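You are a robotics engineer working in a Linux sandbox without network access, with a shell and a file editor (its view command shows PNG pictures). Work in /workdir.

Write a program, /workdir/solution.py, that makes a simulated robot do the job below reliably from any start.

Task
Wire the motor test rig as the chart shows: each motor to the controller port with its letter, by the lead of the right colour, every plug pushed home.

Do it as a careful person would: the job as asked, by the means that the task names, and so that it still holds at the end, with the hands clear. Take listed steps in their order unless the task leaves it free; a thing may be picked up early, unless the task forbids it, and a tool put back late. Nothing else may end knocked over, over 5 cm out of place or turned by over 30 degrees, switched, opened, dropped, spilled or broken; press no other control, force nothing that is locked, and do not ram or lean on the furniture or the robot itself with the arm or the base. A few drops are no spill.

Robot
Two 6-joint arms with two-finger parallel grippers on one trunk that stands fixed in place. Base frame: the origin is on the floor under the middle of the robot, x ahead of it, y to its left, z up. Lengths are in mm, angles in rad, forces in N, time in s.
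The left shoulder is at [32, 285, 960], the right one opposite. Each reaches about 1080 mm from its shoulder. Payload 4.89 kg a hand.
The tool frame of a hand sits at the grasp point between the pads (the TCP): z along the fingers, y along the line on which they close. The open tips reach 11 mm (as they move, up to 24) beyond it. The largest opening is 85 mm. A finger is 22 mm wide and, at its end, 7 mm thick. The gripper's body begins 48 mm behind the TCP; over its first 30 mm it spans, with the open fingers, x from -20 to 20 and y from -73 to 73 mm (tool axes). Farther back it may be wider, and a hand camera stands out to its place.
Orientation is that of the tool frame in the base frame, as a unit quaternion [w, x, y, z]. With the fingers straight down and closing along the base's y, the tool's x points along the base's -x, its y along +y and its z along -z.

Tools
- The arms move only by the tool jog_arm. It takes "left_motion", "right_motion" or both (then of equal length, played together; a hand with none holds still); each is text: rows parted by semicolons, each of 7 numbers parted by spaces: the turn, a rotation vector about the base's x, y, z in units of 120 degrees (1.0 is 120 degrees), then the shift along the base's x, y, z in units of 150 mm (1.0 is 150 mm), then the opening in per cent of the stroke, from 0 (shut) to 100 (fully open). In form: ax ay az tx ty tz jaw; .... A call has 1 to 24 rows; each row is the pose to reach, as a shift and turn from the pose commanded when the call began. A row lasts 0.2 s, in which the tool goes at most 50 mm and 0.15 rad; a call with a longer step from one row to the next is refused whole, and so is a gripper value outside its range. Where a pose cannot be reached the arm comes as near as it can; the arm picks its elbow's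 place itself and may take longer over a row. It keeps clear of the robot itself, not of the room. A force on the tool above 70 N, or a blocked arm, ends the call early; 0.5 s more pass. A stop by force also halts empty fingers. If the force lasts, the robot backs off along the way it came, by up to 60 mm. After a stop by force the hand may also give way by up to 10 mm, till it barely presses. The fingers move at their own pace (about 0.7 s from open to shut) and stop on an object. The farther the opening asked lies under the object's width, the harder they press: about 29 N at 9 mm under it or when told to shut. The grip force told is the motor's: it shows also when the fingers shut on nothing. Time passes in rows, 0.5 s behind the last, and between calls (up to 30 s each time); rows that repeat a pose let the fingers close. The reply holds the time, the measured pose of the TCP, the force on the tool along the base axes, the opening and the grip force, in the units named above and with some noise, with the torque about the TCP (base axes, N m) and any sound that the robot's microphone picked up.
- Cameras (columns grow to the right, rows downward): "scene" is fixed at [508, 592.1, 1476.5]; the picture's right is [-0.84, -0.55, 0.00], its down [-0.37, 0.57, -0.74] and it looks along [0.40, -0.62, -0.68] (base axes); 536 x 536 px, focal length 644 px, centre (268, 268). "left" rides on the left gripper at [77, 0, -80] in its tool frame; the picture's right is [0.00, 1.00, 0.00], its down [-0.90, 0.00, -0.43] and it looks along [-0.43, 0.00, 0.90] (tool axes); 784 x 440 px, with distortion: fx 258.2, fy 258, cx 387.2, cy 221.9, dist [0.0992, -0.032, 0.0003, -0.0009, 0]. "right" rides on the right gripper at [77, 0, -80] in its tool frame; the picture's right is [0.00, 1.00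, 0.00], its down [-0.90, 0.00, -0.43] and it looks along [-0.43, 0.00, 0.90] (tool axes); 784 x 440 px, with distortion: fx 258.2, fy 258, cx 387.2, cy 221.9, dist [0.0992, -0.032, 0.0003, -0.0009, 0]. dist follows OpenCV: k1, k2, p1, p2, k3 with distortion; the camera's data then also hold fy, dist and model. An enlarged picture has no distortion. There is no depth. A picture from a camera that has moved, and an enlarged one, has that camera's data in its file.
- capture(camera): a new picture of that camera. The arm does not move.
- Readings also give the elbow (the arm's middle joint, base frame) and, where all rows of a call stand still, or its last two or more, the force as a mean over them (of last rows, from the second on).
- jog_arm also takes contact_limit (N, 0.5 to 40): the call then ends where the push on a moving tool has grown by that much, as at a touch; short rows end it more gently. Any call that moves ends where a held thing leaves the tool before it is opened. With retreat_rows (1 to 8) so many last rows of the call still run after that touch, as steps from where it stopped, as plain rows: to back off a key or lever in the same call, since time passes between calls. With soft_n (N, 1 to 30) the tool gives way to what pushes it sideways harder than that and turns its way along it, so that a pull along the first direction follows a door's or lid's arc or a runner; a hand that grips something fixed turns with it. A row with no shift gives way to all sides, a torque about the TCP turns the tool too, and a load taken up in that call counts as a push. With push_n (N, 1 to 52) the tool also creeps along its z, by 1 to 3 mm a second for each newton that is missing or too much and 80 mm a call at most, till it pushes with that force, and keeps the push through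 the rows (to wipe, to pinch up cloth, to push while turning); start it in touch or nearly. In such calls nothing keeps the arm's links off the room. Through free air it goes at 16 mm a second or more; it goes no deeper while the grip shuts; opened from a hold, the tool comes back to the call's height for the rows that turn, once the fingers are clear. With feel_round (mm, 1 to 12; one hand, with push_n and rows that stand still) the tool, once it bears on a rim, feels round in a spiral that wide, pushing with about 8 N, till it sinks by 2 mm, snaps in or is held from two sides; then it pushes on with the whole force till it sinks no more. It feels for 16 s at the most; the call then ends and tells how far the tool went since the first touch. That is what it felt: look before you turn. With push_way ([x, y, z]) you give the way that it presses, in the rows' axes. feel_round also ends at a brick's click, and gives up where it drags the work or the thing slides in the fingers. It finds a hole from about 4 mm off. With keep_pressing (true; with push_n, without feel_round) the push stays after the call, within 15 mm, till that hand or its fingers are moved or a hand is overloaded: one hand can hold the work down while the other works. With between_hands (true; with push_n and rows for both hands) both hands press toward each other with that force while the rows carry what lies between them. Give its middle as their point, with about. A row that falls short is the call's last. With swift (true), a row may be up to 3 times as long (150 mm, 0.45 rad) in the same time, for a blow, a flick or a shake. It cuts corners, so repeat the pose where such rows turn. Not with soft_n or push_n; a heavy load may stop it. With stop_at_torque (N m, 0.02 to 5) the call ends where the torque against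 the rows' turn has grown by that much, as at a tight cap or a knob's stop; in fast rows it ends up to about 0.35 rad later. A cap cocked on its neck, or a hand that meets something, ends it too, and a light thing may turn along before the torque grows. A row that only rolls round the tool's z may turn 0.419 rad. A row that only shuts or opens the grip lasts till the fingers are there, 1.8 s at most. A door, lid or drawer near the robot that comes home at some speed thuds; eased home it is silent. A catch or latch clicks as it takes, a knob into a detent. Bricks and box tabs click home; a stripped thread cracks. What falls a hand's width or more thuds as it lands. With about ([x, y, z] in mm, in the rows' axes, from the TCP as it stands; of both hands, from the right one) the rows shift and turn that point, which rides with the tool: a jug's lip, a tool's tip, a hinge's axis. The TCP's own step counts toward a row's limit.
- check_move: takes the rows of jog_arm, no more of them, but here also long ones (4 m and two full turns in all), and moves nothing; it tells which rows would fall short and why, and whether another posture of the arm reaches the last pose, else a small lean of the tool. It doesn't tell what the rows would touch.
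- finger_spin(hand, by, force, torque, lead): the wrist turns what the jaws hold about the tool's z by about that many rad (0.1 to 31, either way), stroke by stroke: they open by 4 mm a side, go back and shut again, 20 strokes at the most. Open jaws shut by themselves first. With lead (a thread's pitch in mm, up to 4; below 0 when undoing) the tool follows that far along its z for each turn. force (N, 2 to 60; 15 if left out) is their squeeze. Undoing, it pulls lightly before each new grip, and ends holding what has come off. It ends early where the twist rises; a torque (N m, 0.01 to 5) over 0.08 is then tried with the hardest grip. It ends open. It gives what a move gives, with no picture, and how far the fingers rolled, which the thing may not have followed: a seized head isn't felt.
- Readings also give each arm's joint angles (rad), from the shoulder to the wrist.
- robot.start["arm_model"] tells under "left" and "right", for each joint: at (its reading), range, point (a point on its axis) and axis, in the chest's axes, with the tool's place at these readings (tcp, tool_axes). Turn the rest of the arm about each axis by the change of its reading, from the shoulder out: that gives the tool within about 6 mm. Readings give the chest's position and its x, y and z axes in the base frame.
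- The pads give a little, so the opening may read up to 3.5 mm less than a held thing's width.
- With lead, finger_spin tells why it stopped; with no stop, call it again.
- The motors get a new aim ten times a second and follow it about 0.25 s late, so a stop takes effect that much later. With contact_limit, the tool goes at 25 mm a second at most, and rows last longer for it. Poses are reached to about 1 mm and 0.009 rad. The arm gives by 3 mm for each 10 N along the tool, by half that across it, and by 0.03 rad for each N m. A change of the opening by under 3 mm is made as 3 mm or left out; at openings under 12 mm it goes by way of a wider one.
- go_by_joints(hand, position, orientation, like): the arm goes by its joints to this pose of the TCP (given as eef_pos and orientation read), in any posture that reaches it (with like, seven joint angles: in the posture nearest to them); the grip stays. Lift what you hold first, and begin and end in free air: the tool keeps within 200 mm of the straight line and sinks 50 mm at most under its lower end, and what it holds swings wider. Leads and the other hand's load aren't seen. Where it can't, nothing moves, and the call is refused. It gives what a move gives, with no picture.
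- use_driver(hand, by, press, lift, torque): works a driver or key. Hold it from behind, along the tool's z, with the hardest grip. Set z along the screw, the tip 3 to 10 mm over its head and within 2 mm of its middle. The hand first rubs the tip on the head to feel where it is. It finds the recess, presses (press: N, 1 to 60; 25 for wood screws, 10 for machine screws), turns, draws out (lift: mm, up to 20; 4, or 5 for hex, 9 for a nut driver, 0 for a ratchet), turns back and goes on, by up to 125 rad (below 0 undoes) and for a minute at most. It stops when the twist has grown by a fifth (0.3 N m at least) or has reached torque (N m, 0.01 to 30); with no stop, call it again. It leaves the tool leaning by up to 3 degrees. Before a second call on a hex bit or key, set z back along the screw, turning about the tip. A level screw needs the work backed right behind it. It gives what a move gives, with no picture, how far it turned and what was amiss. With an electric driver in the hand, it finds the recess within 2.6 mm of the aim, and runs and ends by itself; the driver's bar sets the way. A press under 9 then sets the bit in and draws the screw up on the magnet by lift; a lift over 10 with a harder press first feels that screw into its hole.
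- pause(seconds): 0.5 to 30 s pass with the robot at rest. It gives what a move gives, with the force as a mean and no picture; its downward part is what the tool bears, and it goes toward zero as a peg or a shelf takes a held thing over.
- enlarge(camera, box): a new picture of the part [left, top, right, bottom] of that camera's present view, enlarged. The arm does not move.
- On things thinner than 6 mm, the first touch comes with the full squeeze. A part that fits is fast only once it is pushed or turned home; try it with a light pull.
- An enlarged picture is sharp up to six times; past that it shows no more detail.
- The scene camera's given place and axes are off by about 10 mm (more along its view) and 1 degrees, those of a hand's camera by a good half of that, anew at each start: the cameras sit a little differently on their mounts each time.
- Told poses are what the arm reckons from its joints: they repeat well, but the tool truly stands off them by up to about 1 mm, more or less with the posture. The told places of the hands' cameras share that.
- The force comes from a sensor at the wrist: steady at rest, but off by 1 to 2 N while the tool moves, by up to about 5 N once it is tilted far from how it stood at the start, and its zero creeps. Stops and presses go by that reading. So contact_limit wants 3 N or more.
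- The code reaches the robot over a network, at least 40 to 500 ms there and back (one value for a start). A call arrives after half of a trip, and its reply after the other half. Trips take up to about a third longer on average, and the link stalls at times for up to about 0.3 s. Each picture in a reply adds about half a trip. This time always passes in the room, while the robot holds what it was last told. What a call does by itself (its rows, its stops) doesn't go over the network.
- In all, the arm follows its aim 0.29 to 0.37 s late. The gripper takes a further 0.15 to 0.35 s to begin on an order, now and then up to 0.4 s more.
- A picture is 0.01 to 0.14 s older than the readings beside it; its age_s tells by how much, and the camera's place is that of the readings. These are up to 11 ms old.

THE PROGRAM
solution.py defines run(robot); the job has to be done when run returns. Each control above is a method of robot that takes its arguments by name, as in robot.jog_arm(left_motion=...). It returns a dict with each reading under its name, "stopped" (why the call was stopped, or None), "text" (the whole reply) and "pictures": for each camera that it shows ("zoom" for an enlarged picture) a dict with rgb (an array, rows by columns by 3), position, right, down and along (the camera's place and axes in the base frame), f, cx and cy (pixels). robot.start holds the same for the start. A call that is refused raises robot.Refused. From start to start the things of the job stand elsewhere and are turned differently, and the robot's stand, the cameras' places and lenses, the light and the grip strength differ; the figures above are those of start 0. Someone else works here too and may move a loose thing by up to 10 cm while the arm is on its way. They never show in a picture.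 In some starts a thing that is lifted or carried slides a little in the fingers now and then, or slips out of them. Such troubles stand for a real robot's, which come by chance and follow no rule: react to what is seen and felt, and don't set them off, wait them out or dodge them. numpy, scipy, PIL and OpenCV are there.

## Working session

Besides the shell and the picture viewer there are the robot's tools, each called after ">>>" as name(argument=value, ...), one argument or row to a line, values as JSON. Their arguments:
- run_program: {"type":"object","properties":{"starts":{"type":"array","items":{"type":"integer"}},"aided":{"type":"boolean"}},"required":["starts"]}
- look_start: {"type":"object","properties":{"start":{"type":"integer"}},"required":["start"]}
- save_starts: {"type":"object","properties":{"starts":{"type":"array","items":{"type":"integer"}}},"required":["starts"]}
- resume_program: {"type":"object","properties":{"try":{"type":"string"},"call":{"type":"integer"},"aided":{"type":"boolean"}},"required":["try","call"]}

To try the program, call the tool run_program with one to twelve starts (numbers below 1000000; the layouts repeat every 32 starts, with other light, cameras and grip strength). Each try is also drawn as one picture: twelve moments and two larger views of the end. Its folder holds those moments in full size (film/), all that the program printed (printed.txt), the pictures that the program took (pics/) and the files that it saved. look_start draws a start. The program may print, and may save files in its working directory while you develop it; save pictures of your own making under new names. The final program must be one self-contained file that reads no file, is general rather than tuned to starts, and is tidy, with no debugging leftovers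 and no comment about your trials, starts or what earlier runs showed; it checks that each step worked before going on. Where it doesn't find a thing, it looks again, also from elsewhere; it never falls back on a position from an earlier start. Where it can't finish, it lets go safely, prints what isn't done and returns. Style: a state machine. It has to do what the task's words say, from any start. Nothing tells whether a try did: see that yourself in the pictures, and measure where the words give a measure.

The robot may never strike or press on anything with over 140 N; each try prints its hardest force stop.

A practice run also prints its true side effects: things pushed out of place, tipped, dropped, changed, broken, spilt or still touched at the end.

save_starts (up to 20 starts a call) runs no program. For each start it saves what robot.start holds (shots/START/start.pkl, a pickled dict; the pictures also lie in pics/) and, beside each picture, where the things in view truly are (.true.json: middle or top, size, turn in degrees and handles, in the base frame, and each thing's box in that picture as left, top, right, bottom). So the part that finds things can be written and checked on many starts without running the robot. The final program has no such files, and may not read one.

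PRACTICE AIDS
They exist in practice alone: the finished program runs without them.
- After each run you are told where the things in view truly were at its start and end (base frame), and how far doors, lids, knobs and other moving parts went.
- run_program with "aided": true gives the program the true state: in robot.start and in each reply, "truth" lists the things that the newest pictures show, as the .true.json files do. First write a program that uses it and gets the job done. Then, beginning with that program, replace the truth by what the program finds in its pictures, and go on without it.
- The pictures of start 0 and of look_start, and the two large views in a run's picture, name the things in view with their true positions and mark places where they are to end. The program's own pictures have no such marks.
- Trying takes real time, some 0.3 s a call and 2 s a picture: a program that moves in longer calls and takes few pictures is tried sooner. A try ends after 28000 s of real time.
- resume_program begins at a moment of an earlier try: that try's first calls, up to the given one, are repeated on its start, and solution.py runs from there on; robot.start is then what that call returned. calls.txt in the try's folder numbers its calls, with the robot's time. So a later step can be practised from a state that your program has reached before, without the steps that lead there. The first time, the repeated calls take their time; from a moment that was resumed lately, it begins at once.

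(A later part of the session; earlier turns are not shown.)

```bash
cd /workdir && sed -n 1,470p src/h_job.py
```

```text
# ---------------------------------------------------------------- the job

CORD_OPENING = 15.0
DRAW = 14.0
MOST_SETBACKS = 7  # in the survey, or with one lead, before it is given up


def first_of(options, allowed):
    """The cheapest of some (cost, choice) pairs that is allowed."""
    for _, choice in sorted(options, key=lambda option: option[0]):
        if allowed(choice):
            return choice
    raise Setback("the arms have no pose for this step")


def outward(hand, point):
    """The azimuth in which an arm reaches out to a point."""
    return azimuth(point - MIRROR[hand] @ SHOULDER)


def crosswise(lean):
    """The right tool's axes for holding a cord up so that its long end leaves toward the left."""
    return turn(heading(-70 * DEG) * lean) @ leaning(-105 * DEG, 5 * DEG)


def curling(point, toward, tilt):
    """A plug whose cord leaves it tilted from the vertical toward an azimuth, and curls on that way."""
    return Pose(point, axes(-math.cos(tilt) * Z - math.sin(tilt) * heading(toward), heading(toward)))


def cord_above(point, height):
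    """Balls round a cord that hangs down to a point."""
    return np.array([[*(point + Z * h), 25 + 0.2 * h] for h in np.arange(0, max(height, 120), 30)])


class Job:
    """The state machine. Each state is a method that returns the next one, or raises a Setback."""

    def __init__(self, robot):
        self.hands = Hands(robot)
        self.room = Room(self.hands)
        self.stood = None     # the rig's frame at the start
        self.pinned = None    # colour of the lead for which the rig stands shifted
        self.letters = None   # of the ports and of the motors
        self.wiring = {}      # colour: (index of its port, index of its motor) in SOCKETS
        self.todo = []        # colours, the next one first
        self.filled = {}      # socket: colour of the plug that snapped home in it
        self.seen_at = {}     # colour: where that lead last lay
        self.colour = self.bench = self.lead = None   # the lead in hand, its bench map and its trace there
        self.crossing = []    # colours of the leads that lay across it
        self.missed = []      # spots where the fingers did not get a cord
        self.held = {}        # hand: the pose of the plug in its fingers, in the tool's frame
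        self.tries = collections.Counter()

    @property
    def rig(self):
        return self.room.rig

    @property
    def yaw(self):
        return azimuth(self.rig.R[:, 0])

    def again(self, what):
        """Count one more try of something with the present lead. Returns how many that makes."""
        self.tries[self.colour, what] += 1
        return self.tries[self.colour, what]

    # ------------------------------------------------------------ survey

    def find_rig(self):
        hands = self.hands
        hands.opening["left"] = STROKE
        for x, y, z, lean in ((620, 250, 1030, 20), (540, 250, 1080, 16), (660, 330, 1080, 24), (640, 130, 1080, 20),
                              (560, 470, 1080, 20)):
            hands.move("left", Pose([x, y, z], leaning(0, lean * DEG)), rest=2)
            rig = spot_rig(hands.look("left", np.array([x + 170, y, BENCH_HEIGHT + 50]), 640))
            if rig is not None:
                self.room.rig = rig
                return self.measure_rig
        raise Setback("could not find the rig")

    def measure_rig(self):
        hands, room = self.hands, self.room
        middle = self.rig.to_world([30, 0, 56])
        farther = 15 * (self.again("measure") - 1)
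        views = [("left", room.look_from("left", middle, self.yaw + toward * DEG, lean * DEG, distance + farther, 330, 0))
                 for toward, lean, distance in ((0, 20, 240), (55, 5, 220), (-55, 5, 220), (-90, 20, 230), (0, 35, 300))]
        room.travel("left", room.home("left").shifted(100 * Y))
        views += [("right", room.look_from("right", middle, toward * DEG, lean * DEG, distance + farther, 340, 5 * DEG))
                  for toward, lean, distance in ((55, 22, 330), (20, 25, 380))]
        room.travel("right", room.home("right"))
        room.rig, hands.mount = calibrate(views, self.rig)
        for hand in HANDS:
            hands.white[hand] = hands.white[hand] / WHITE * socket_white([v for h, v in views if h == hand], self.rig)
        if self.wiring:
            return self.clear_rig
        self.stood = self.rig
        self.letters = read_rig([view for _, view in views], self.rig)
        return self.study_chart

    def study_chart(self):
        for toward, lean, distance, aside in ((0, 62, 470, -70), (-10, 50, 560, -70), (10, 62, 560, 60),
                                              (-20, 62, 560, -200)):
            view = self.room.look_from("left", self.rig.p + [260, aside, 180], toward * DEG, lean * DEG, distance, 760)
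            try:
                colours, self.room.chart = read_chart(view)
            except Setback:
                continue
            ports, motors = self.letters
            self.wiring = {c: (ports.index(letter), 5 + motors.index(letter)) for letter, c in colours.items()}
            # The left hand comes at the motors from the left, so they are wired from right to left.
            self.todo = sorted(self.wiring, key=lambda c: -self.wiring[c][1])
            return self.clear_rig
        raise Setback("could not read the chart")

    # ------------------------------------------------------------ leads on the bench

    def bench_map(self, hand, centre, distance):
        centre = np.r_[centre[:2], self.rig.p[2]]
        view = self.room.look_from(hand, centre, 0.6 * outward(hand, centre), 4 * DEG, distance, 1.8 * distance, 14 * DEG)
        return BenchMap(view, centre, self.rig, self.room.chart)

    def find_lead(self, hand):
        """Make a bench map that shows the present lead well, and trace the lead in it."""
        colour = self.colour
        self.hands.opening[hand] = STROKE
        places = [(self.seen_at[colour], 330)] if colour in self.seen_at else []
        places += [(self.rig.p + [x, y, 0], 440) for x, y in ((60, -290), (60, -480), (150, -400), (-30, -330),
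                                                             (60, -700), (-40, -60), (150, -100))]
        for centre, distance in places:
            for _ in range(3):
                self.bench = self.bench_map(hand, centre, distance)
                leads = {c: self.bench.lead(c) for c in self.todo}
                self.seen_at.update({c: lead.spots.mean(0) for c, lead in leads.items() if lead})
                self.lead = leads[colour]
                if self.lead is None:
                    break
                if self.lead.score > 200 or norm((self.seen_at[colour] - centre)[:2]) < 35:
                    self.crossing = [c for c, lead in leads.items() if lead and c != colour
                                     and cKDTree(lead.spots).query(self.lead.spots)[0].min() < 7]
                    print("lead", round(self.lead.score), self.lead.pinned, self.crossing)  #dbg
                    return
                centre, distance = self.seen_at[colour], 330
        raise Setback(f"could not find the {colour} lead")

    def cord_grip(self, spot, course, lean):
        """The tool pose with the fingers' lowest corners on the bench beside a cord."""
        R = leaning(course, lean)
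        return Pose(np.r_[spot[:2], self.rig.p[2]] - R @ [11 * np.sign(lean), 0, TIP]
                    - 3 * np.sign(lean) * heading(course), R)

    def plan_pick(self, hand, shortest=40, longest=70):
        """A clear spot on the cord, best that far from a plug; its distance from there; the tool pose that takes it."""
        bench, options = self.bench, []
        for spot, course, straight, length in list(zip(*self.lead[:4]))[::3]:
            if spot[0] < bench.edge + 18 or length < 14:
                continue
            ahead, behind = (bench.crossed(self.colour, spot, *way) for way in ((course, length), (course + math.pi, 25)))
            cost = (120 * (1 - straight) + 12 * abs(wrap(course - 0.3)) + 70 * ahead + 120 * (ahead and behind)
                    + max(0, length - longest) + max(0, length - longest - 40) + 2 * max(0, shortest - length)
                    + 100 * sum(norm(spot - other) < 25 for other in self.missed)
                    + max(0, self.rig.to_local(spot)[1] + 215))
            # A finger that leans far comes down by its corner only.
            for width, leans in ((23, (0, 10, 20, -10, -20)), (13, (30, 38, -30))):
                middles = [spot + aside * heading(course + math.pi / 2) for aside in (0, -1.5, 1.5, -3, 3)]
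                crowded = [bench.crowding(middle, course, width) + norm(middle - spot) for middle in middles]
                options += [(cost + min(crowded) + 2.2 * abs(lean),
                             (spot, length, middles[np.argmin(crowded)], course, lean * DEG)) for lean in leans]

        def allowed(choice):
            pose = self.cord_grip(*choice[2:])
            return (min(ease(hand, pose), ease(hand, pose.shifted(45 * Z))) > 0.05
                    and self.room.clearance(hand, pose.shifted(4 * Z), CORD_OPENING) > 2.5)

        spot, length, *grip = first_of(options, allowed)
        return spot, length, self.cord_grip(*grip)

    def grip_cord(self, hand, spot, pose):
        """Make sure that the cord is still there, set the fingers on the bench on both sides of it, and shut them."""
        hands = self.hands
        hands.opening[hand] = CORD_OPENING
        self.missed.append(spot)
        self.room.travel(hand, pose.shifted(45 * Z), rest=2)
        view, across = hands.look(hand, spot, 160), pose.R[:, 1]
        strip = lead_map(view.sample(sheet(spot, across, cross(Z, across), 80, 80, 1.0)), self.colour, 1.0)
        profile = strip[35:46, 32:49].mean(0)
        if profile.max() < 0.35:
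            raise Setback(f"the {self.colour} lead is no longer where it was")
        weights = profile ** 2 * (np.abs(np.arange(17) - profile.argmax()) < 4)
        pose = pose.shifted(across * (weights @ np.arange(-8, 9) / weights.sum()))
        hands.move(hand, pose.shifted(11 * Z), speed=90.0)
        if not hands.feel(hand, pose.shifted(-8 * Z)):
            raise Setback("the fingers did not meet the bench")
        print("touch", hands.aim[hand].p[2] - pose.p[2], "lean", math.acos(-pose.R[2, 2]) / DEG, self.rig.to_local(spot))  #dbg
        hands.move(hand, hands.aim[hand].shifted(0.7 * Z))
        if not 1.2 < hands.jaws(hand, 0.0) < 5.0:
            hands.jaws(hand, CORD_OPENING)
            raise Setback(f"the fingers missed the {self.colour} cord")
        self.missed.clear()

    def lay_down(self, hand, length=300.0):
        """Lay what hangs from a hand, about that long, out flat on the freest strip of the bench, and let go."""
        hands, room, bench = self.hands, self.room, self.bench
        room.make_way(OTHER[hand])
        unfit, options = bench.unfit(self.colour, self.todo), []
        for x, y, swing in itertools.product(range(-40, 221, 20), range(-220, -560, -20), range(-90, 91, 15)):
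            end = self.rig.p + [x, y, 0]
            toward = outward(hand, end) + np.clip(swing, -60, 60) * DEG
            course = outward(hand, end) + swing * DEG + math.pi * (hand in self.held)
            strip = sheet(end + (30 - length / 2) * heading(course), heading(course), heading(course + math.pi / 2),
                          length + 20, 64, 8.0)
            cost = (500 * sample(unfit, bench.cells(strip)).mean() + 0.1 * abs(swing) + 10 * abs(wrap(course - 0.3))
                    + max(0, norm(end - SHOULDER) - 930))
            options += [(cost + 0.2 * lean, (end, toward, lean * DEG, course)) for lean in (10, 25, 38)]

        def way(end, toward, lean, course):
            low = self.cord_grip(end, toward, lean).shifted(6 * Z)
            return [low.shifted(share * (length - 45) * (Z - heading(course))) for share in (1, 0.7, 0.35, 0)]

        other = room.other_arm(hand) + [0, 0, 0, 40]
        high, *_, low = way(*first_of(options, lambda choice: all(
            ease(hand, pose) > 0.08 and room.clearance(hand, pose, 50, other) > 3 for pose in way(*choice))))
        print("lay", self.rig.to_local(high.p), self.rig.to_local(low.p), min(o[0] for o in options))  #dbg
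        room.travel(hand, high, speed=100.0, rest=4)
        hands.move(hand, low.shifted(8 * Z), speed=80.0)
        hands.feel(hand, low)
        self.release(hand, hands.gap(hand) + 25)
        self.seen_at[self.colour] = (high.p + low.p) / 2
        room.travel(hand, room.home(hand))

    def clear_rig(self):
        """Before any wiring is in the way: see whether the rig stands on a lead."""
        pinned = []
        for centre in ([130, -170, 0], [30, -200, 0]):
            bench = self.bench_map("left", self.rig.to_world(centre), 330)
            leads = {colour: bench.lead(colour) for colour in self.todo}
            pinned += [(lead.score, colour) for colour, lead in leads.items()
                       if lead and lead.pinned and self.rig.to_local(lead.spots)[:, 1].min() < -150]
        print("pinned", pinned)  #dbg
        self.room.travel("left", self.room.home("left"))
        for _, self.colour in sorted(pinned, reverse=True):
            if not self.lies_clear() and self.again("shift") <= 2:
                self.pinned = self.colour
                return self.shift_rig
        return self.choose_lead

    def lies_clear(self):
        """Whether the present lead is to be seen well away from the rig."""
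        leads = (self.bench_map("right", self.rig.p + [20, y, 0], 440).lead(self.colour) for y in (-290, -470, -650))
        clear = any(lead and lead.score > 30 and not lead.pinned and self.rig.to_local(lead.spots)[:, 1].max() < -200
                    for lead in leads)
        self.room.travel("right", self.room.home("right"))
        return clear

    def shift_rig(self):
        """The left hand lifts the rig by its middle motor and sets it down farther left, off the lead."""
        hands, room = self.hands, self.room
        grip = first_of(enumerate(self.rig @ Pose(MOTOR_GRIP, leaning(side * math.pi / 2, 0)) for side in (-1, 1)),
                        lambda pose: all(ease("left", pose.shifted(v)) > 0.02 for v in (0, 45 * Z, 45 * Z + 130 * Y)))
        hands.opening["left"] = MOTOR_DEPTH + 18
        room.travel("left", grip.shifted(45 * Z))
        if hands.feel("left", grip):
            raise Setback("the fingers met the rig too early")
        try:
            if abs(hands.jaws("left", 0.0) - MOTOR_DEPTH) > 5:
                raise Setback("the fingers did not close squarely on the motor")
            hands.feel("left", grip.shifted(10 * Z), 35.0)
            self.carry_rig()
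        finally:
            hands.feel("left", hands.aim["left"].shifted((grip.p - 1.5 - hands.aim["left"].p) * Z), 25.0)
            hands.jaws("left", MOTOR_DEPTH + 18)
            hands.feel("left", hands.aim["left"].shifted(50 * Z), 10.0)
        room.travel("right", room.home("right"))
        return self.find_rig

    def carry_rig(self):
        """Carry the rig left in steps, till the right hand's camera sees the lead lie free."""
        hands, watched = self.hands, self.rig.to_world([70, -170, 0])
        view = self.room.look_from("right", watched, 0.6 * outward("right", watched), 4 * DEG, 330, 600, 14 * DEG)
        free = 0
        for _ in range(11):
            lead = BenchMap(view, watched, self.rig, self.room.chart).lead(self.colour)
            print("carry", lead and (lead.pinned, round(lead.score)))  #dbg
            if hands.feel("left", hands.aim["left"].shifted(12 * Y), 8.0) or not hands.holds("left"):
                return
            self.room.rig = self.rig.shifted(12 * Y)
            free = free + 1 if lead and not lead.pinned else 0
            if free > 3 or free and lead.score > 120:
                return
            view = hands.look("right", watched, 600)

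    def choose_lead(self):
        if self.pinned and self.pinned not in self.todo:
            return self.return_rig
        if not self.todo:
            return self.inspect
        self.colour = self.todo[0]
        self.find_lead("right")
        return self.pick_cord

    def pick_cord(self):
        try:
            spot, length, pose = self.plan_pick("right")
        except Setback:
            if self.again("fetch") > 3:
                raise
            return self.fetch_lead
        self.grip_cord("right", spot, pose)
        self.hands.move("right", self.hands.aim["right"].shifted(45 * Z), speed=90.0)
        if "white" in self.crossing or self.bench.crossed(self.colour, spot, azimuth(-pose.R[:, 0]), length):
            return self.dip_end
        return self.lift_lead

    def dip_end(self):
        """Rise with the cord's short end pointing down, so that a lead which lies across it slides off."""
        room, low = self.room, self.rig.p * [1, 0, 1] + [15, -100, 130]
        options = [(abs(dip - 55) + 0.3 * abs(toward + 105) + 0.1 * ahead,
                    Pose(low + ahead * X, leaning(toward * DEG, -dip * DEG)))
                   for dip in (55, 45, 35) for toward in (-105, -120, -135) for ahead in (0, 30)]
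        dipped = first_of(options, lambda pose: min(ease("right", pose), ease("right", pose.shifted(110 * Z))) > 0.08
                          and room.clearance("right", pose) > 25)
        room.travel("right", dipped, speed=100.0, rest=3)
        peek(self, "dip", 450)  #dbg
        self.hands.move("right", dipped.shifted(110 * Z), speed=60.0, rest=3)
        peek(self, "dip", 450)  #dbg
        return self.lift_lead

    def fetch_lead(self):
        """Drag a lead that the right hand cannot lift by its end over the bench toward that hand."""
        hands, room, bench = self.hands, self.room, self.bench
        try:
            hand, (spot, _, pose) = "right", self.plan_pick("right", 120, FAR)
        except Setback:
            hand, (spot, _, pose) = "left", self.plan_pick("left", 120, FAR)
        room.make_way(OTHER[hand])
        unfit, options = bench.unfit(self.colour, self.todo), []
        for course, far in itertools.product(np.arange(0, 360, 15) * DEG, (100, 140, 180)):
            end = spot + far * heading(course)
            strip = sheet(end - 70 * heading(course), heading(course), heading(course + math.pi / 2), 160, 56, 8.0)
            options.append((500 * sample(unfit, bench.cells(strip)).mean() + norm((end - SHOULDER)[:2]),
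                            pose.shifted(end - spot)))
        end = first_of(options, lambda goal: ease(hand, goal) > 0.05 and all(
            room.clearance(hand, pose.toward(goal, share).shifted(15 * Z), 5) > 2 for share in np.linspace(0, 1, 7)))
        self.grip_cord(hand, spot, pose)
        hands.move(hand, hands.aim[hand].shifted(15 * Z), speed=60.0)
        hands.feel(hand, end.shifted(15 * Z), 6.0)
        hands.feel(hand, hands.aim[hand].shifted(-12 * Z))
        self.release(hand, CORD_OPENING + 10)
        self.seen_at[self.colour] = (pose.p + end.p) / 2
        room.travel(hand, room.home(hand))
        return self.choose_lead

    def lift_lead(self):
        """Hold the cord up crosswise, so that the hanging plug shows a broad face to the robot."""
        options = [(lean + 0.2 * abs(y + 80), Pose([self.rig.p[0] + 15, y, self.rig.p[2] + 350], crosswise(lean * DEG)))
                   for lean in (12, 20, 28) for y in (-80, -110)]
        self.room.travel("right", first_of(options, lambda pose: ease("right", pose) > 0.15), speed=120.0)
        if not self.hands.holds("right"):
            raise Setback(f"the {self.colour} cord slipped from the fingers")
        return self.unhook

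    def find_hooked(self):
        """Points on another lead that the lifted one has taken up with it, if there is any."""
        hands, level = self.hands, self.rig.p[2]
        # Much else in the room is white, so the white lead counts only where it lay across this one.
        others = [colour for colour in self.todo[1:] if colour != "white" or colour in self.crossing]
        if not others:
            return np.zeros((0, 3))
        hands.opening["left"] = 60.0
        top = hands.aim["right"].p
        middle = np.r_[top[:2] + [15, 40], level + 90]
        sides = [(-10, 30), (-70, 30)] + [(-110, 20), (-40, 5)] * ("white" in others)
        views = [self.room.look_from("left", middle, toward * DEG, lean * DEG, 370, 640, 8 * DEG, cord_above(middle, 260))
                 for toward, lean in sides]
        points = middle + np.mgrid[-130:130:4, -130:130:4, -66:100:4].reshape(3, -1).T
        return hooked_lead(views, self.colour, others, points, level + 3)

    def unhook(self):
        """If another lead's loop hangs on the lifted plug, lower the plug and walk it out between that lead's legs."""
        hands, room, hooked = self.hands, self.room, self.find_hooked()
        if not len(hooked):
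            return self.take_first
        room.travel("left", room.home("left"))
        if self.again("unhook") % 4 == 0:
            raise Setback(f"another lead hangs on the {self.colour} one")
        to_feet = -unit([*np.cov(hooked.T)[2, :2], 0])
        print("hooked", len(hooked), np.cov(hooked.T)[2, :2] / hooked[:, 2].var(), hooked[:, 2].max() - self.rig.p[2])  #dbg
        top = hands.aim["right"].p
        for far, drop in ((0, 75), (120, 75)):
            goals = [(-share, Pose(top + share * far * to_feet - drop * Z, crosswise(lean * DEG)))
                     for share in (1, 0.75, 0.5, 0) for lean in (20, 30, 40)]
            hands.move("right", first_of(goals, lambda pose: ease("right", pose) > 0.08
                                         and room.clearance("right", pose) > 30), speed=100.0, rest=3)
            peek(self, "unhook", 450)  #dbg
        return self.lift_lead

    # ------------------------------------------------------------ from hand to hand

    def sight_plug(self, hand, expected, viewpoints, distance, reach, fingers=(), loose=False):
        """Find a plug from two viewpoints (azimuth, lean) or more; unless loose, the other hand holds it up."""
        middle = expected.to_world(PLUG_MIDDLE)
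        cord = cord_above(middle, 0 if loose else self.hands.aim[OTHER[hand]].p[2] - middle[2])
        sightings, best = [], (0.0, None, None)
        for n, (toward, lean) in enumerate(np.radians(viewpoints)):
            wide = n > 2 and not loose
            view = self.room.look_from(hand, middle, toward, lean, distance + 60 * wide,
                                       460 if wide else 110 + 3.5 * reach, 8 * DEG, cord)
            sightings.append(Sighting(view, self.colour, middle, fingers))
            for other in sightings[-2::-1][:2]:
                pair = [other, sightings[-1]]
                fit, merit = find_plug(pair, expected, reach if n < 2 or loose else 100,
                                       3.0 if loose else 0.5 if n < 2 else 1.5)
                print("plug fit", merit, fit and (fit.agreement, fit.slips.ravel()))  #dbg
                best = max(best, (merit, fit, pair), key=lambda found: found[0])
                if best[0] > (1.33 if n < 2 else 1.25 if n < len(viewpoints) - 1 else 1.1):
                    print("plug", desc(best[1].plug.shifted(-expected.p)))  #dbg
                    return best[1:]
        raise Setback(f"could not find the {self.colour} plug")

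    def free_grip(self, hand, plug, grips, gap, other, least=0.0):
        """The plug's frame, as it is or flipped, and the first of the grips on it that the arm can take; or None."""
        for grip, frame in itertools.product(grips, (plug, plug @ FLIP)):
            # From a roll beyond 2 rad the wrist would have to unwind by a full turn, with the cord in hand.
            if all(ease(hand, pose) > 0.05 and joints_for(hand, pose)[5] < 2
                   and self.room.clearance(hand, pose, gap, other) > least
                   for pose in (frame @ grip, (frame @ grip).backed(50))):
                return frame, grip
        return None

    def grasp_plug(self, hand, fit, sightings, grip, width, gap):
        """Come up to a plug with the fingers that far apart, look once more, and close them on it."""
        hands, plug = self.hands, fit.plug
        hands.opening[hand] = gap
        cord = np.array([[*plug.to_world([0, 0, -d]), 8] for d in (0, 15, 35, 55)])
        self.room.travel(hand, (plug @ grip).backed(50), cord, rest=2)
        close = Sighting(hands.look(hand, plug.to_world(PLUG_MIDDLE), 60), self.colour, plug.p, sightings[0].fingers)
        plug, _, agreement = polish(sightings + [close], fit, (2.0, 1.2, 0.7, 0.5))
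        print("close fit", agreement, plug.p - fit.plug.p, turn_between(fit.plug.R, plug.R) / DEG)  #dbg
        if agreement[-1] < 0.3:
            raise Setback(f"the {self.colour} plug is not where it was seen")
        tru(self, "near", plug)  #dbg
        hands.settle(hand, plug @ grip)
        tru(self, "round", plug)  #dbg
        if not width - 3.5 < hands.jaws(hand, 0.0) < width + 1.2:
            print("gap", hands.gap(hand))  #dbg
            self.release(hand, gap)
            raise Setback(f"the fingers did not close squarely on the {self.colour} plug")
        print("gap", hands.gap(hand))  #dbg
        held = squared(hands.measured(hand).inverse() @ plug, Y)
        self.held[hand] = held.shifted(-held.to_world(PLUG_MIDDLE)[1] * Y)
        tru(self, "shut", hands.measured(hand) @ self.held[hand])  #dbg

    def release(self, hand, gap):
        """Open a hand and draw it back."""
        hands = self.hands
        hands.jaws(hand, gap)
        self.held.pop(hand, None)
        hands.move(hand, first_of([(-far, hands.aim[hand].backed(far)) for far in (70, 50, 30)],
                                  lambda pose: ease(hand, pose) > 0), speed=100.0)

    def take_hanging(self, hand, expected, viewpoints, distance, reach, grips):
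        """Take a hanging plug by its narrow faces; the other hand swings it round if it faces the wrong way."""
        hands, room, holder, gap = self.hands, self.room, OTHER[hand], PLUG_WIDE + 20
        hands.opening[hand] = 60.0
        for _ in range(3):
            tru(self, "before draw")  #dbg
            # A plug at rest may hang askew; drawn up a little, it falls into line under its cord.
            for _ in range(2):
```

```bash
cd /workdir && sed -n 470,906p src/h_job.py
```

```text
            for _ in range(2):
                hands.move(holder, hands.aim[holder].shifted(DRAW * Z / 2), speed=20.0, rest=2)
                tru(self, "drawn")  #dbg
            fit, sightings = self.sight_plug(hand, expected.shifted(DRAW * Z), viewpoints, distance, reach)
            found = self.free_grip(hand, fit.plug, grips, gap, room.other_arm(hand))
            if found:
                return self.grasp_plug(hand, fit._replace(plug=found[0]), sightings, found[1], PLUG_WIDE, gap)

            def swung(pose, spin, shift):
                return pose.turned(Z * spin * DEG, fit.plug.p).shifted(shift)

            def allowed(swing):
                top = swung(hands.aim[holder], *swing)
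                return ease(holder, top) > 0.08 and room.clearance(holder, top) > 30 and all(
                    self.free_grip(hand, swung(fit.plug, swing[0] + stray, swing[1]), grips, gap,
                                   arm_balls(holder, top, hands.gap(holder)), 5.0) for stray in (0, -12, 12))

            shifts = [np.array(v) for v in itertools.product((0, -50), (0, -50), (0, 50))]
            swing = first_of([(abs(spin) + 0.3 * norm(v), (spin, v)) for spin in range(-105, 106, 15) for v in shifts],
                             allowed)
            print("swing", swing)  #dbg
            room.travel(hand, room.home(hand))
            room.travel(holder, swung(hands.aim[holder], *swing), speed=120.0)
            expected = swung(fit.plug, *swing)
        raise Setback(f"the {self.colour} plug does not hang so that it can be taken")

    def take_first(self):
        """The left hand takes the plug that hangs from the right one."""
        top = self.hands.aim["right"]
        ahead = azimuth(-top.R[:, 0])
        self.take_hanging("left", curling(top.p - 40 * heading(ahead) - 195 * Z, ahead, -12 * DEG),
                          [(-70, 32), (-10, 30), (-45, 25), (-100, 30), (15, 25)], 270, 36,
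                          [plug_grip(slant * DEG, Y) for slant in (42, 37)])
        return self.let_hang

    def let_hang(self):
        """The right hand lets go, and the left one holds the lead out with the other plug hanging."""
        hands, room, rig = self.hands, self.room, self.rig
        aside = min(rig.p[1] - 280, 10)
        options = [(abs(tilt - 50) + 0.3 * abs(x - 50) + 0.1 * abs(y - aside),
                    curling([rig.p[0] + x, y, rig.p[2] + 430], 150 * DEG, tilt * DEG) @ self.held["left"].inverse())
                   for tilt in (50, 58, 66) for x in (50, 35, 20) for y in (aside, aside + 30)]
        hang = first_of(options, lambda pose: ease("left", pose) > 0.2)
        if hands.holds("right"):
            span = norm(hands.aim["right"].to_world(TIP * Z) - (hands.aim["left"] @ self.held["left"]).p)
            # The cord between the hands must stay slack.
            share = min(1.0, span / 175)
            options = [(lean + far, Pose(hang.p - share * np.array([45, far, 130]), crosswise(lean * DEG)))
                       for lean in (30, 40, 50) for far in (120, 140, 160)]
            room.together(hang, first_of(options, lambda pose: room.pair_clearance(hang, pose) > 10), speed=120.0)
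            hands.jaws("right", 45.0)
            self.held.pop("right", None)
            hands.move("right", hands.aim["right"].shifted([-30, -70, 30]))
        else:
            room.travel("left", hang, speed=120.0)
        return self.pinch_second

    def pinch_second(self):
        """The right hand takes the hanging plug by its nose, and leaves the body free for the left one."""
        top = self.hands.aim["left"] @ self.held["left"]
        toward = azimuth(top.R[:, 0])
        self.take_hanging("right", curling(top.p + 65 * heading(toward) - 235 * Z, toward + math.pi, -8 * DEG),
                          [(50, 24), (-15, 24), (90, 26), (20, 30), (70, 35)], 300, 45,
                          [nose_grip(slant * DEG) for slant in (12, 17, 22)])
        return self.plug_motor

    # ------------------------------------------------------------ into the sockets

    def seat(self, socket, height=0.0):
        """The left tool's pose with its plug so high over a socket: by ports from the front, by motors from the left."""
        poses = [self.rig @ Pose(SOCKETS[socket] + height * Z, axes(-Z, side * X)) @ self.held["left"].inverse()
                 for side in (-1, 1)]
        return max(poses, key=lambda pose: pose.R[:, 2] @ self.rig.R @ (X if socket < 5 else -Y))

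    def offer_pose(self, left_poses):
        """Where the right hand holds the second plug nose down, ahead of the rig, while the left one is at these poses."""
        held, room, motor = self.held["right"], self.room, self.wiring[self.colour][1]
        options = []
        for toward, lean, roll in itertools.product(range(40, 121, 10), (68, 76, 84, 92), (0, math.pi)):
            R = leaning(toward * DEG, lean * DEG) @ turn(Z * roll) @ held.R
            tilt, spin = math.acos(np.clip(-R[2, 2], -1, 1)) / DEG, wrap(azimuth(R[:, 0]) / DEG + 10, 180)
            options += [(abs(ahead + 70) + abs(aside + 110) + abs(spin) + 2 * max(0, tilt - 12) + lean,
                         Pose(self.rig.to_world([ahead, SOCKETS[motor, 1] + aside, 105]), R) @ held.inverse())
                        for ahead in (-70, -90, -110) for aside in (-110, -140, -80) if tilt < 45 and abs(spin) < 45]

        def allowed(pose):
            plug = pose @ held
            take = plug @ plug_grip(48 * DEG, -X * np.sign(plug.R[0, 0]))
            return (all(room.pair_clearance(left, pose.shifted(rise * Z)) > 8 for left, rise in left_poses)
                    and all(ease("left", p) > 0.08 and room.clearance("left", p, 30) > 10 for p in (take, take.backed(50))))

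        return first_of(options, allowed)

    def check_rig(self, socket):
        """Bring the rig's frame up to date from where the left hand is, and from beside that if need be."""
        hands, steady = self.hands, False
        for shift, width in ((None, 300), ([-25, 25, 15], 450), ([0, -40, 0], 450)):
            if shift is not None:
                hands.move("left", hands.aim["left"].shifted(shift), rest=2)
            view = hands.look("left", self.rig.to_world(SOCKETS[socket]), width)
            rig, seen = track_rig(view, self.rig, self.filled)
            print("rig", rig.p - self.rig.p, (azimuth(rig.R[:, 0]) - self.yaw) / DEG, np.array(seen))  #dbg
            moved, self.room.rig = norm(rig.p - self.rig.p), rig
            if socket in seen and moved < 8:
                return
            steady = moved < 8 and (steady or len(seen) >= 3)
        if not steady:
            raise Setback("the rig's sockets are not to be seen")

    def check_grip(self):
        """See how far the plug has slid in the left fingers."""
        hands = self.hands
        tool = hands.measured("left")
        plug = tool @ self.held["left"]
        view = hands.look("left", plug.to_world(PLUG_MIDDLE + 5 * Z), 60, past_fingers=False)
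        far = slide(Sighting(view, self.colour, plug.p, finger_boxes(tool, hands.gap("left"))), plug, tool.R[:, 1])
        print("slide", far)  #dbg
        self.held["left"] = self.held["left"].backed(-far)

    def height(self, socket):
        """How far the left hand is above where it would hold its plug home in a socket."""
        return (self.hands.measured("left").p - self.seat(socket).p)[2]

    def press(self, socket, *forces, **options):
        """Push the left hand's plug down with one force after another. Returns whether it snapped home."""
        hands = self.hands
        for force in forces:
            hands.play({"left": [hands.aim["left"]] * 3}, push_n=force, push_way=[0, 0, -1], **options)
            print("pushed", force, options, self.rig.to_local((hands.measured("left") @ self.held["left"]).p) - SOCKETS[socket], hands.force("left"), said(self)[:2])  #dbg
            if hands.heard("snap"):
                self.filled[socket] = self.colour
            if socket in self.filled or self.height(socket) < -2:
                break
        return socket in self.filled

    def feel_for_slot(self, socket):
        """Feel round on a socket's rim, and set the plug upright again."""
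        hands, held = self.hands, self.held["left"]
        if self.press(socket, 3) or self.press(socket, 10, feel_round=5):
            return
        upright, tip = self.seat(socket), (hands.measured("left") @ held).to_world(BLADE * Z)
        hands.move("left", upright.shifted(tip - (upright @ held).to_world(BLADE * Z) + 0.5 * Z), rest=2)
        if hands.heard("snap"):
            self.filled[socket] = self.colour

    def press_shoulders(self, socket):
        """Push a plug that stands in its slot with the finger ends on top of it, on both sides of the cord."""
        hands = self.hands
        hands.jaws("left", hands.gap("left") + 8)
        hands.move("left", self.seat(socket, PLUG_BODY + 4), speed=40.0)
        hands.jaws("left", 6.0)
        self.press(socket, 15, 28, 40, 50)

    def push_home(self, socket):
        """Push the left hand's plug into a socket; only a plug that has entered the slot is pushed hard."""
        self.check_grip()
        self.hands.settle("left", self.seat(socket, BLADE + 3))
        for attempt in range(4):
            if attempt:
                self.feel_for_slot(socket)
            if socket in self.filled or self.press(socket, 12, 22):
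                break
            if self.height(socket) < BLADE - 2:
                if not (self.press(socket, 30, 38) or self.press(socket, 1)):
                    self.press_shoulders(socket)
                break
        if not self.press(socket, 1):
            raise Setback(f"the {self.colour} plug did not snap home")

    def back_out(self, shift):
        """Draw the left hand out from between the cords; where one catches it, give way sideways."""
        hands, way = self.hands, unit(shift)
        end, free = hands.aim["left"].p + shift, hands.force("left")
        for _ in range(6):
            here = hands.aim["left"]
            if not hands.feel("left", here.shifted(way * ((end - here.p) @ way))):
                return
            push = hands.force("left") - free
            print("caught", self.rig.to_local(hands.aim["left"].p), push)  #dbg
            peek(self, "caught", 380)  #dbg
            hands.feel("left", hands.aim["left"].shifted(20 * unit(push - way * (push @ way)) - 10 * way))
        raise Setback("the fingers are caught on something")

    def let_go(self, width, way, far):
        """The left hand leaves a plug in its socket."""
        hands = self.hands
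        hands.jaws("left", width + 11)
        hands.take_bearings("left")
        del self.held["left"]
        self.back_out(45 * way)
        self.back_out(first_of(enumerate(far * way - back * X for back in (0, 30, 60, 100)),
                               lambda shift: ease("left", hands.aim["left"].shifted(shift)) > 0.02))

    def plug_motor(self):
        hands, room = self.hands, self.room
        motor = self.wiring[self.colour][1]
        high = first_of(enumerate(self.seat(motor, 130).shifted(-back * X) for back in (0, 20, 40, 60)),
                        lambda pose: ease("left", pose) > 0.1)
        room.together(high, self.offer_pose([(high, 50), (self.seat(motor, 25), 0)]).shifted(50 * Z), speed=120.0, rest=2)
        self.check_rig(motor)
        room.together(self.seat(motor, 25), self.offer_pose([(self.seat(motor, 25), 0)]), speed=80.0, rest=1)
        self.push_home(motor)
        self.let_go(PLUG_WIDE, unit(Z - hands.aim["left"].R[:, 2]), 120)
        hands.opening["left"] = 45.0
        hands.move("left", hands.aim["left"].shifted(-200 * X))
        return self.take_second

    def take_second(self):
        """The left hand takes the plug that the right one offers by its broad faces."""
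        hands, room, gap = self.hands, self.room, PLUG_THIN + 11
        hands.check_hold("right")
        hands.opening["left"] = 45.0
        fit, sightings = self.sight_plug("left", hands.measured("right") @ self.held["right"],
                                         [(-70, 36), (-10, 36), (-45, 25), (-90, 30), (10, 20)], 250,
                                         12 if hands.gap("right") > PLUG_THIN else 27,
                                         finger_boxes(hands.measured("right"), hands.gap("right")))
        grip = plug_grip(48 * DEG, -X * np.sign(fit.plug.R[0, 0]), 4.5)
        if not self.free_grip("left", fit.plug, [grip], gap, room.other_arm("left"), -8.0):
            raise Setback(f"the left hand cannot get at the {self.colour} plug")
        self.grasp_plug("left", fit, sightings, grip, PLUG_THIN, gap)
        self.release("right", 28.0)
        room.travel("right", room.home("right"))
        return self.plug_port

    def plug_port(self):
        hands, port = self.hands, self.wiring[self.colour][0]
        high = self.seat(port, 60)
        hands.move("left", high.turned(self.rig.R[:, 1] * 20 * DEG, high.p).shifted(self.rig.R @ [-60, -18, 0]),
                   speed=100.0, rest=2)
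        self.check_rig(port)
        hands.move("left", self.seat(port, 18).shifted(-25 * self.rig.R[:, 0]), speed=80.0)
        hands.move("left", self.seat(port, 15), speed=60.0, rest=1)
        self.push_home(port)
        self.todo.remove(self.colour)
        self.let_go(PLUG_THIN, unit(0.45 * Z - hands.aim["left"].R[:, 2]), 110)
        self.room.travel("left", self.room.home("left"))
        return self.choose_lead

    def return_rig(self):
        """Push the shifted rig back with both finger ends against its board."""
        hands, room = self.hands, self.room
        far, way = -self.rig.to_local(self.stood.p)[1], -self.rig.R[:, 1]
        if far < 18 or self.again("return") > 4:
            self.pinned = None
            return self.choose_lead
        R = leaning(azimuth(way), 8 * DEG)
        low = Pose(self.rig.to_world([50, 146 + 25, 6]) - R @ [-11, 0, 11], R)
        hands.opening["left"] = STROKE
        room.travel("left", low.shifted(230 * Z - 30 * way))
        hands.move("left", low.shifted(40 * Z), speed=100.0)
        if not hands.feel("left", low):
            hands.feel("left", low.shifted((25 + far) * way), 32.0)
            room.rig = self.rig.shifted(max(0, (hands.measured("left").p - low.p) @ way - 25) * way)
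        hands.move("left", hands.aim["left"].shifted(25 * Z - 50 * way), speed=80.0)
        hands.move("left", hands.aim["left"].shifted(200 * Z))
        self.look_over([(0, 12)])
        return self.return_rig

    def look_over(self, viewpoints):
        """Bring the rig's frame up to date from above. Returns the sockets that show an empty slot and no plug."""
        room, plugged, empty = self.room, set(), set()
        for toward, lean in np.radians(viewpoints):
            view = room.look_from("left", self.rig.to_world([30, 0, 70]), self.yaw + toward, lean, 430, 420)
            room.rig, seen = track_rig(view, self.rig, self.filled)
            plugged.update(socket for socket in seen if socket in self.filled)
            empty.update(match_slots(view, find_slots(view), self.rig, 2.5)[0])
            print("look over", np.array(seen), empty, self.stood.to_local(self.rig.p))  #dbg
        room.travel("left", room.home("left"))
        return empty - plugged

    def inspect(self):
        """See that every plug is still in its socket; both hands end clear of the rig."""
        for socket in self.look_over([(0, 12), (-50, 8), (30, 20)]):
            self.filled.pop(socket, None)
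        return None

    # ------------------------------------------------------------ setbacks

    def recover(self):
        """Go on from what the hands hold now."""
        hands = self.hands
        hands.wait(0.5)
        # A plug that has slipped may have left its cord in the fingers.
        self.held = {hand: plug if hands.holds_fast(hand) else None
                     for hand, plug in self.held.items() if hands.holds(hand)}
        hands.gripped = {hand: width for hand, width in hands.gripped.items() if hands.holds_fast(hand)}
        if self.again("recover") >= MOST_SETBACKS:
            return self.give_up if self.todo else self.stop
        if not self.wiring:
            return self.find_rig
        for hand in HANDS:
            if not hands.holds(hand):
                self.withdraw(hand)
        if self.held.get("left"):
            low = self.room.clearance("left", hands.aim["left"]) < 25
            if low and hands.feel("left", hands.aim["left"].shifted(22 * Z), 10.0):
                raise Setback(f"the {self.colour} plug is stuck")
            if hands.holds("right"):
                self.withdraw("right")
            if self.again("left") % 3:
                return self.plug_port if self.half_done() else self.let_hang
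        elif hands.holds_fast("right") and self.again("right") % 3:
            if self.half_done() and self.held.get("right") or not (self.half_done() or "right" in self.held):
                self.withdraw("left")
                return self.offer_loose if self.half_done() else self.lift_lead
        self.put_away()
        return self.find_loose if self.half_done() else self.choose_lead if self.filled else self.find_rig

    def half_done(self):
        """Whether the present lead is in its motor and has yet to go into its port."""
        return self.colour in self.todo and self.wiring[self.colour][1] in self.filled

    def find_loose(self):
        """Look for the second plug where it has come to lie, and take the cord behind it with the right hand."""
        hands, room = self.hands, self.room
        motor = self.rig.to_world(SOCKETS[self.wiring[self.colour][1]])
        middle = motor + self.rig.R @ [-100, -30, -20]
        hands.opening["right"] = 60.0
        views = [room.look_from("right", middle, toward * DEG, lean * DEG, 430, 700)
                 for toward, lean in ((20, 5), (75, 28), (-10, 32))]
        places = [place for place in plug_places([Sighting(view, self.colour, middle) for view in views], middle, 220, 0.25)
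                  if norm(place - motor) < 310 and -40 < place[2] - self.rig.p[2]
                  and cKDTree(self.rig.to_world(SOCKETS)).query(place)[0] > 15]
        print("places", *[self.rig.to_local(p).round() for p in places[:6]])  #dbg
        for place in places[:3]:
            with contextlib.suppress(Setback):
                fit, sightings = self.sight_plug("right", Pose(place, axes(-X, Y)).backed(-PLUG_BODY / 2),
                                                 [(20, 8), (75, 30), (-10, 32), (45, 40)], 330, 15, loose=True)
                break
        else:
            raise Setback(f"could not find the loose {self.colour} plug")
        tru(self, "loose", fit.plug)  #dbg
        self.grip_loose(fit.plug, *cord_behind(sightings, fit.plug, 42 + 8 * (self.again("loose") % 3 == 2)))
        return self.offer_loose

    def grip_loose(self, plug, spot, course):
        """The right hand takes a cord at a spot in the air or on something, square to its plug's broad faces."""
        hands, room, gap = self.hands, self.room, 22.0
        wide = turn(cross(plug.R[:, 2], course)) @ plug.R[:, 0]
        options = []
        for side, roll, lean in itertools.product((1, -1), range(0, 360, 15), (0, 15, -15, 30, -30)):
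            R = axes(course, Z if abs(course[2]) < 0.95 else X) @ turn(Z * roll * DEG)
            R = axes(R[:, 0], side * course) @ turn(Y * lean * DEG)
            cost = 60 * (1 + R[2, 2]) + 60 * (1 - abs(R[:, 1] @ wide)) + 0.6 * abs(lean) + 15 * (side < 0)
            if abs(R[:, 1] @ wide) > 0.6:
                options.append((cost, Pose(spot - R @ [0, 0, TIP], R)))
        grip = first_of(options, lambda pose: min(ease("right", pose), ease("right", pose.backed(70))) > 0.05
                        and room.clearance("right", pose.backed(4), gap) > 0)
        print("loose", self.rig.to_local(spot), course, desc(plug), desc(grip))  #dbg
        hands.opening["right"] = gap
        room.travel("right", grip.backed(70), rest=1)
        if hands.feel("right", grip.backed(-9)):
            hands.move("right", hands.aim["right"].backed(0.7))
        if not 1.2 < hands.jaws("right", 0.0) < 5.0:
            self.release("right", gap)
            raise Setback(f"the fingers missed the {self.colour} cord")
        self.held["right"] = hands.measured("right").inverse() @ plug
        hands.feel("right", hands.aim["right"].shifted(40 * Z), 6.0)

    def offer_loose(self):
        """Take the second plug to where the left hand can get at it."""
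        hands, room = self.hands, self.room
        offer = self.offer_pose([(room.home("left"), 0)])
        if norm(offer.p - hands.aim["right"].p) > 30:
            over = Pose(np.r_[hands.aim["right"].p[:2], offer.p[2]], hands.aim["right"].R)
            for pose in (over, over.shifted(offer.p - over.p)):
                if ease("right", pose) > 0 and hands.feel("right", pose, 6.0):
                    raise Setback(f"the {self.colour} lead is caught on something")
        room.travel("right", offer, speed=100.0, rest=3)
        peek(self, "offer", 450)  #dbg
        return self.take_second

    def withdraw(self, hand):
        """Open a hand and take it out of the way."""
        hands, room = self.hands, self.room
        if not hands.opening[hand]:
            self.release(hand, hands.gap(hand) + 14)
        elif room.clearance(hand, hands.aim[hand], other=room.other_arm(hand)) < 40:
            self.release(hand, hands.opening[hand])
        room.travel(hand, room.home(hand))

    def set_down(self, hand):
        """Take what a hand holds as far down as there is room."""
        hands, room = self.hands, self.room
        options = [(back - drop, hands.aim[hand].shifted(-back * X - drop * Z))
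                   for back in (0, 30, 60) for drop in range(0, 460, 20)]
        with contextlib.suppress(Setback):
            hands.feel(hand, first_of(options, lambda pose: room.clearance(hand, pose, other=room.other_arm(hand)) > 15))

    def put_away(self):
        """Put down whatever the hands hold, and take them out of the way."""
        hands = self.hands
        if all(hands.holds(hand) for hand in HANDS):
            self.withdraw("right")
        for hand in HANDS:
            with contextlib.suppress(Setback):
                if hands.holds(hand) and self.colour in self.todo and not self.half_done():
                    self.lay_down(hand)
            if hands.holds(hand):
                self.set_down(hand)
            self.withdraw(hand)

    def give_up(self):
        """Let go of the present lead and go on to the next."""
        with contextlib.suppress(Setback):
            self.put_away()
        self.todo = [colour for colour in self.todo if colour != (self.colour or self.todo[0])]
        return self.choose_lead

    def stop(self):
        if self.rig is not None:
            self.put_away()
        return None

    def report(self):
        if not self.wiring:
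            print("Not done: the rig and the chart could not be read.")
        for colour, sockets in self.wiring.items():
            for socket, name in zip(sockets, ("port", "motor")):
                if socket not in self.filled:
                    print(f"Not done: the {colour} lead is not in its {name}.")


def run(robot):
    job = Job(robot)
    state, setbacks = job.find_rig, 0
    while state is not None:
        try:
            state = state()
        except (Setback, robot.Refused, ValueError, LookupError, cv2.error) as trouble:
            print(f"{state.__name__}: {trouble}")
            setbacks += 1
            if setbacks < 5 * MOST_SETBACKS:
                state = job.recover
            else:
                state = None if state == job.stop else job.stop
    job.report()
```

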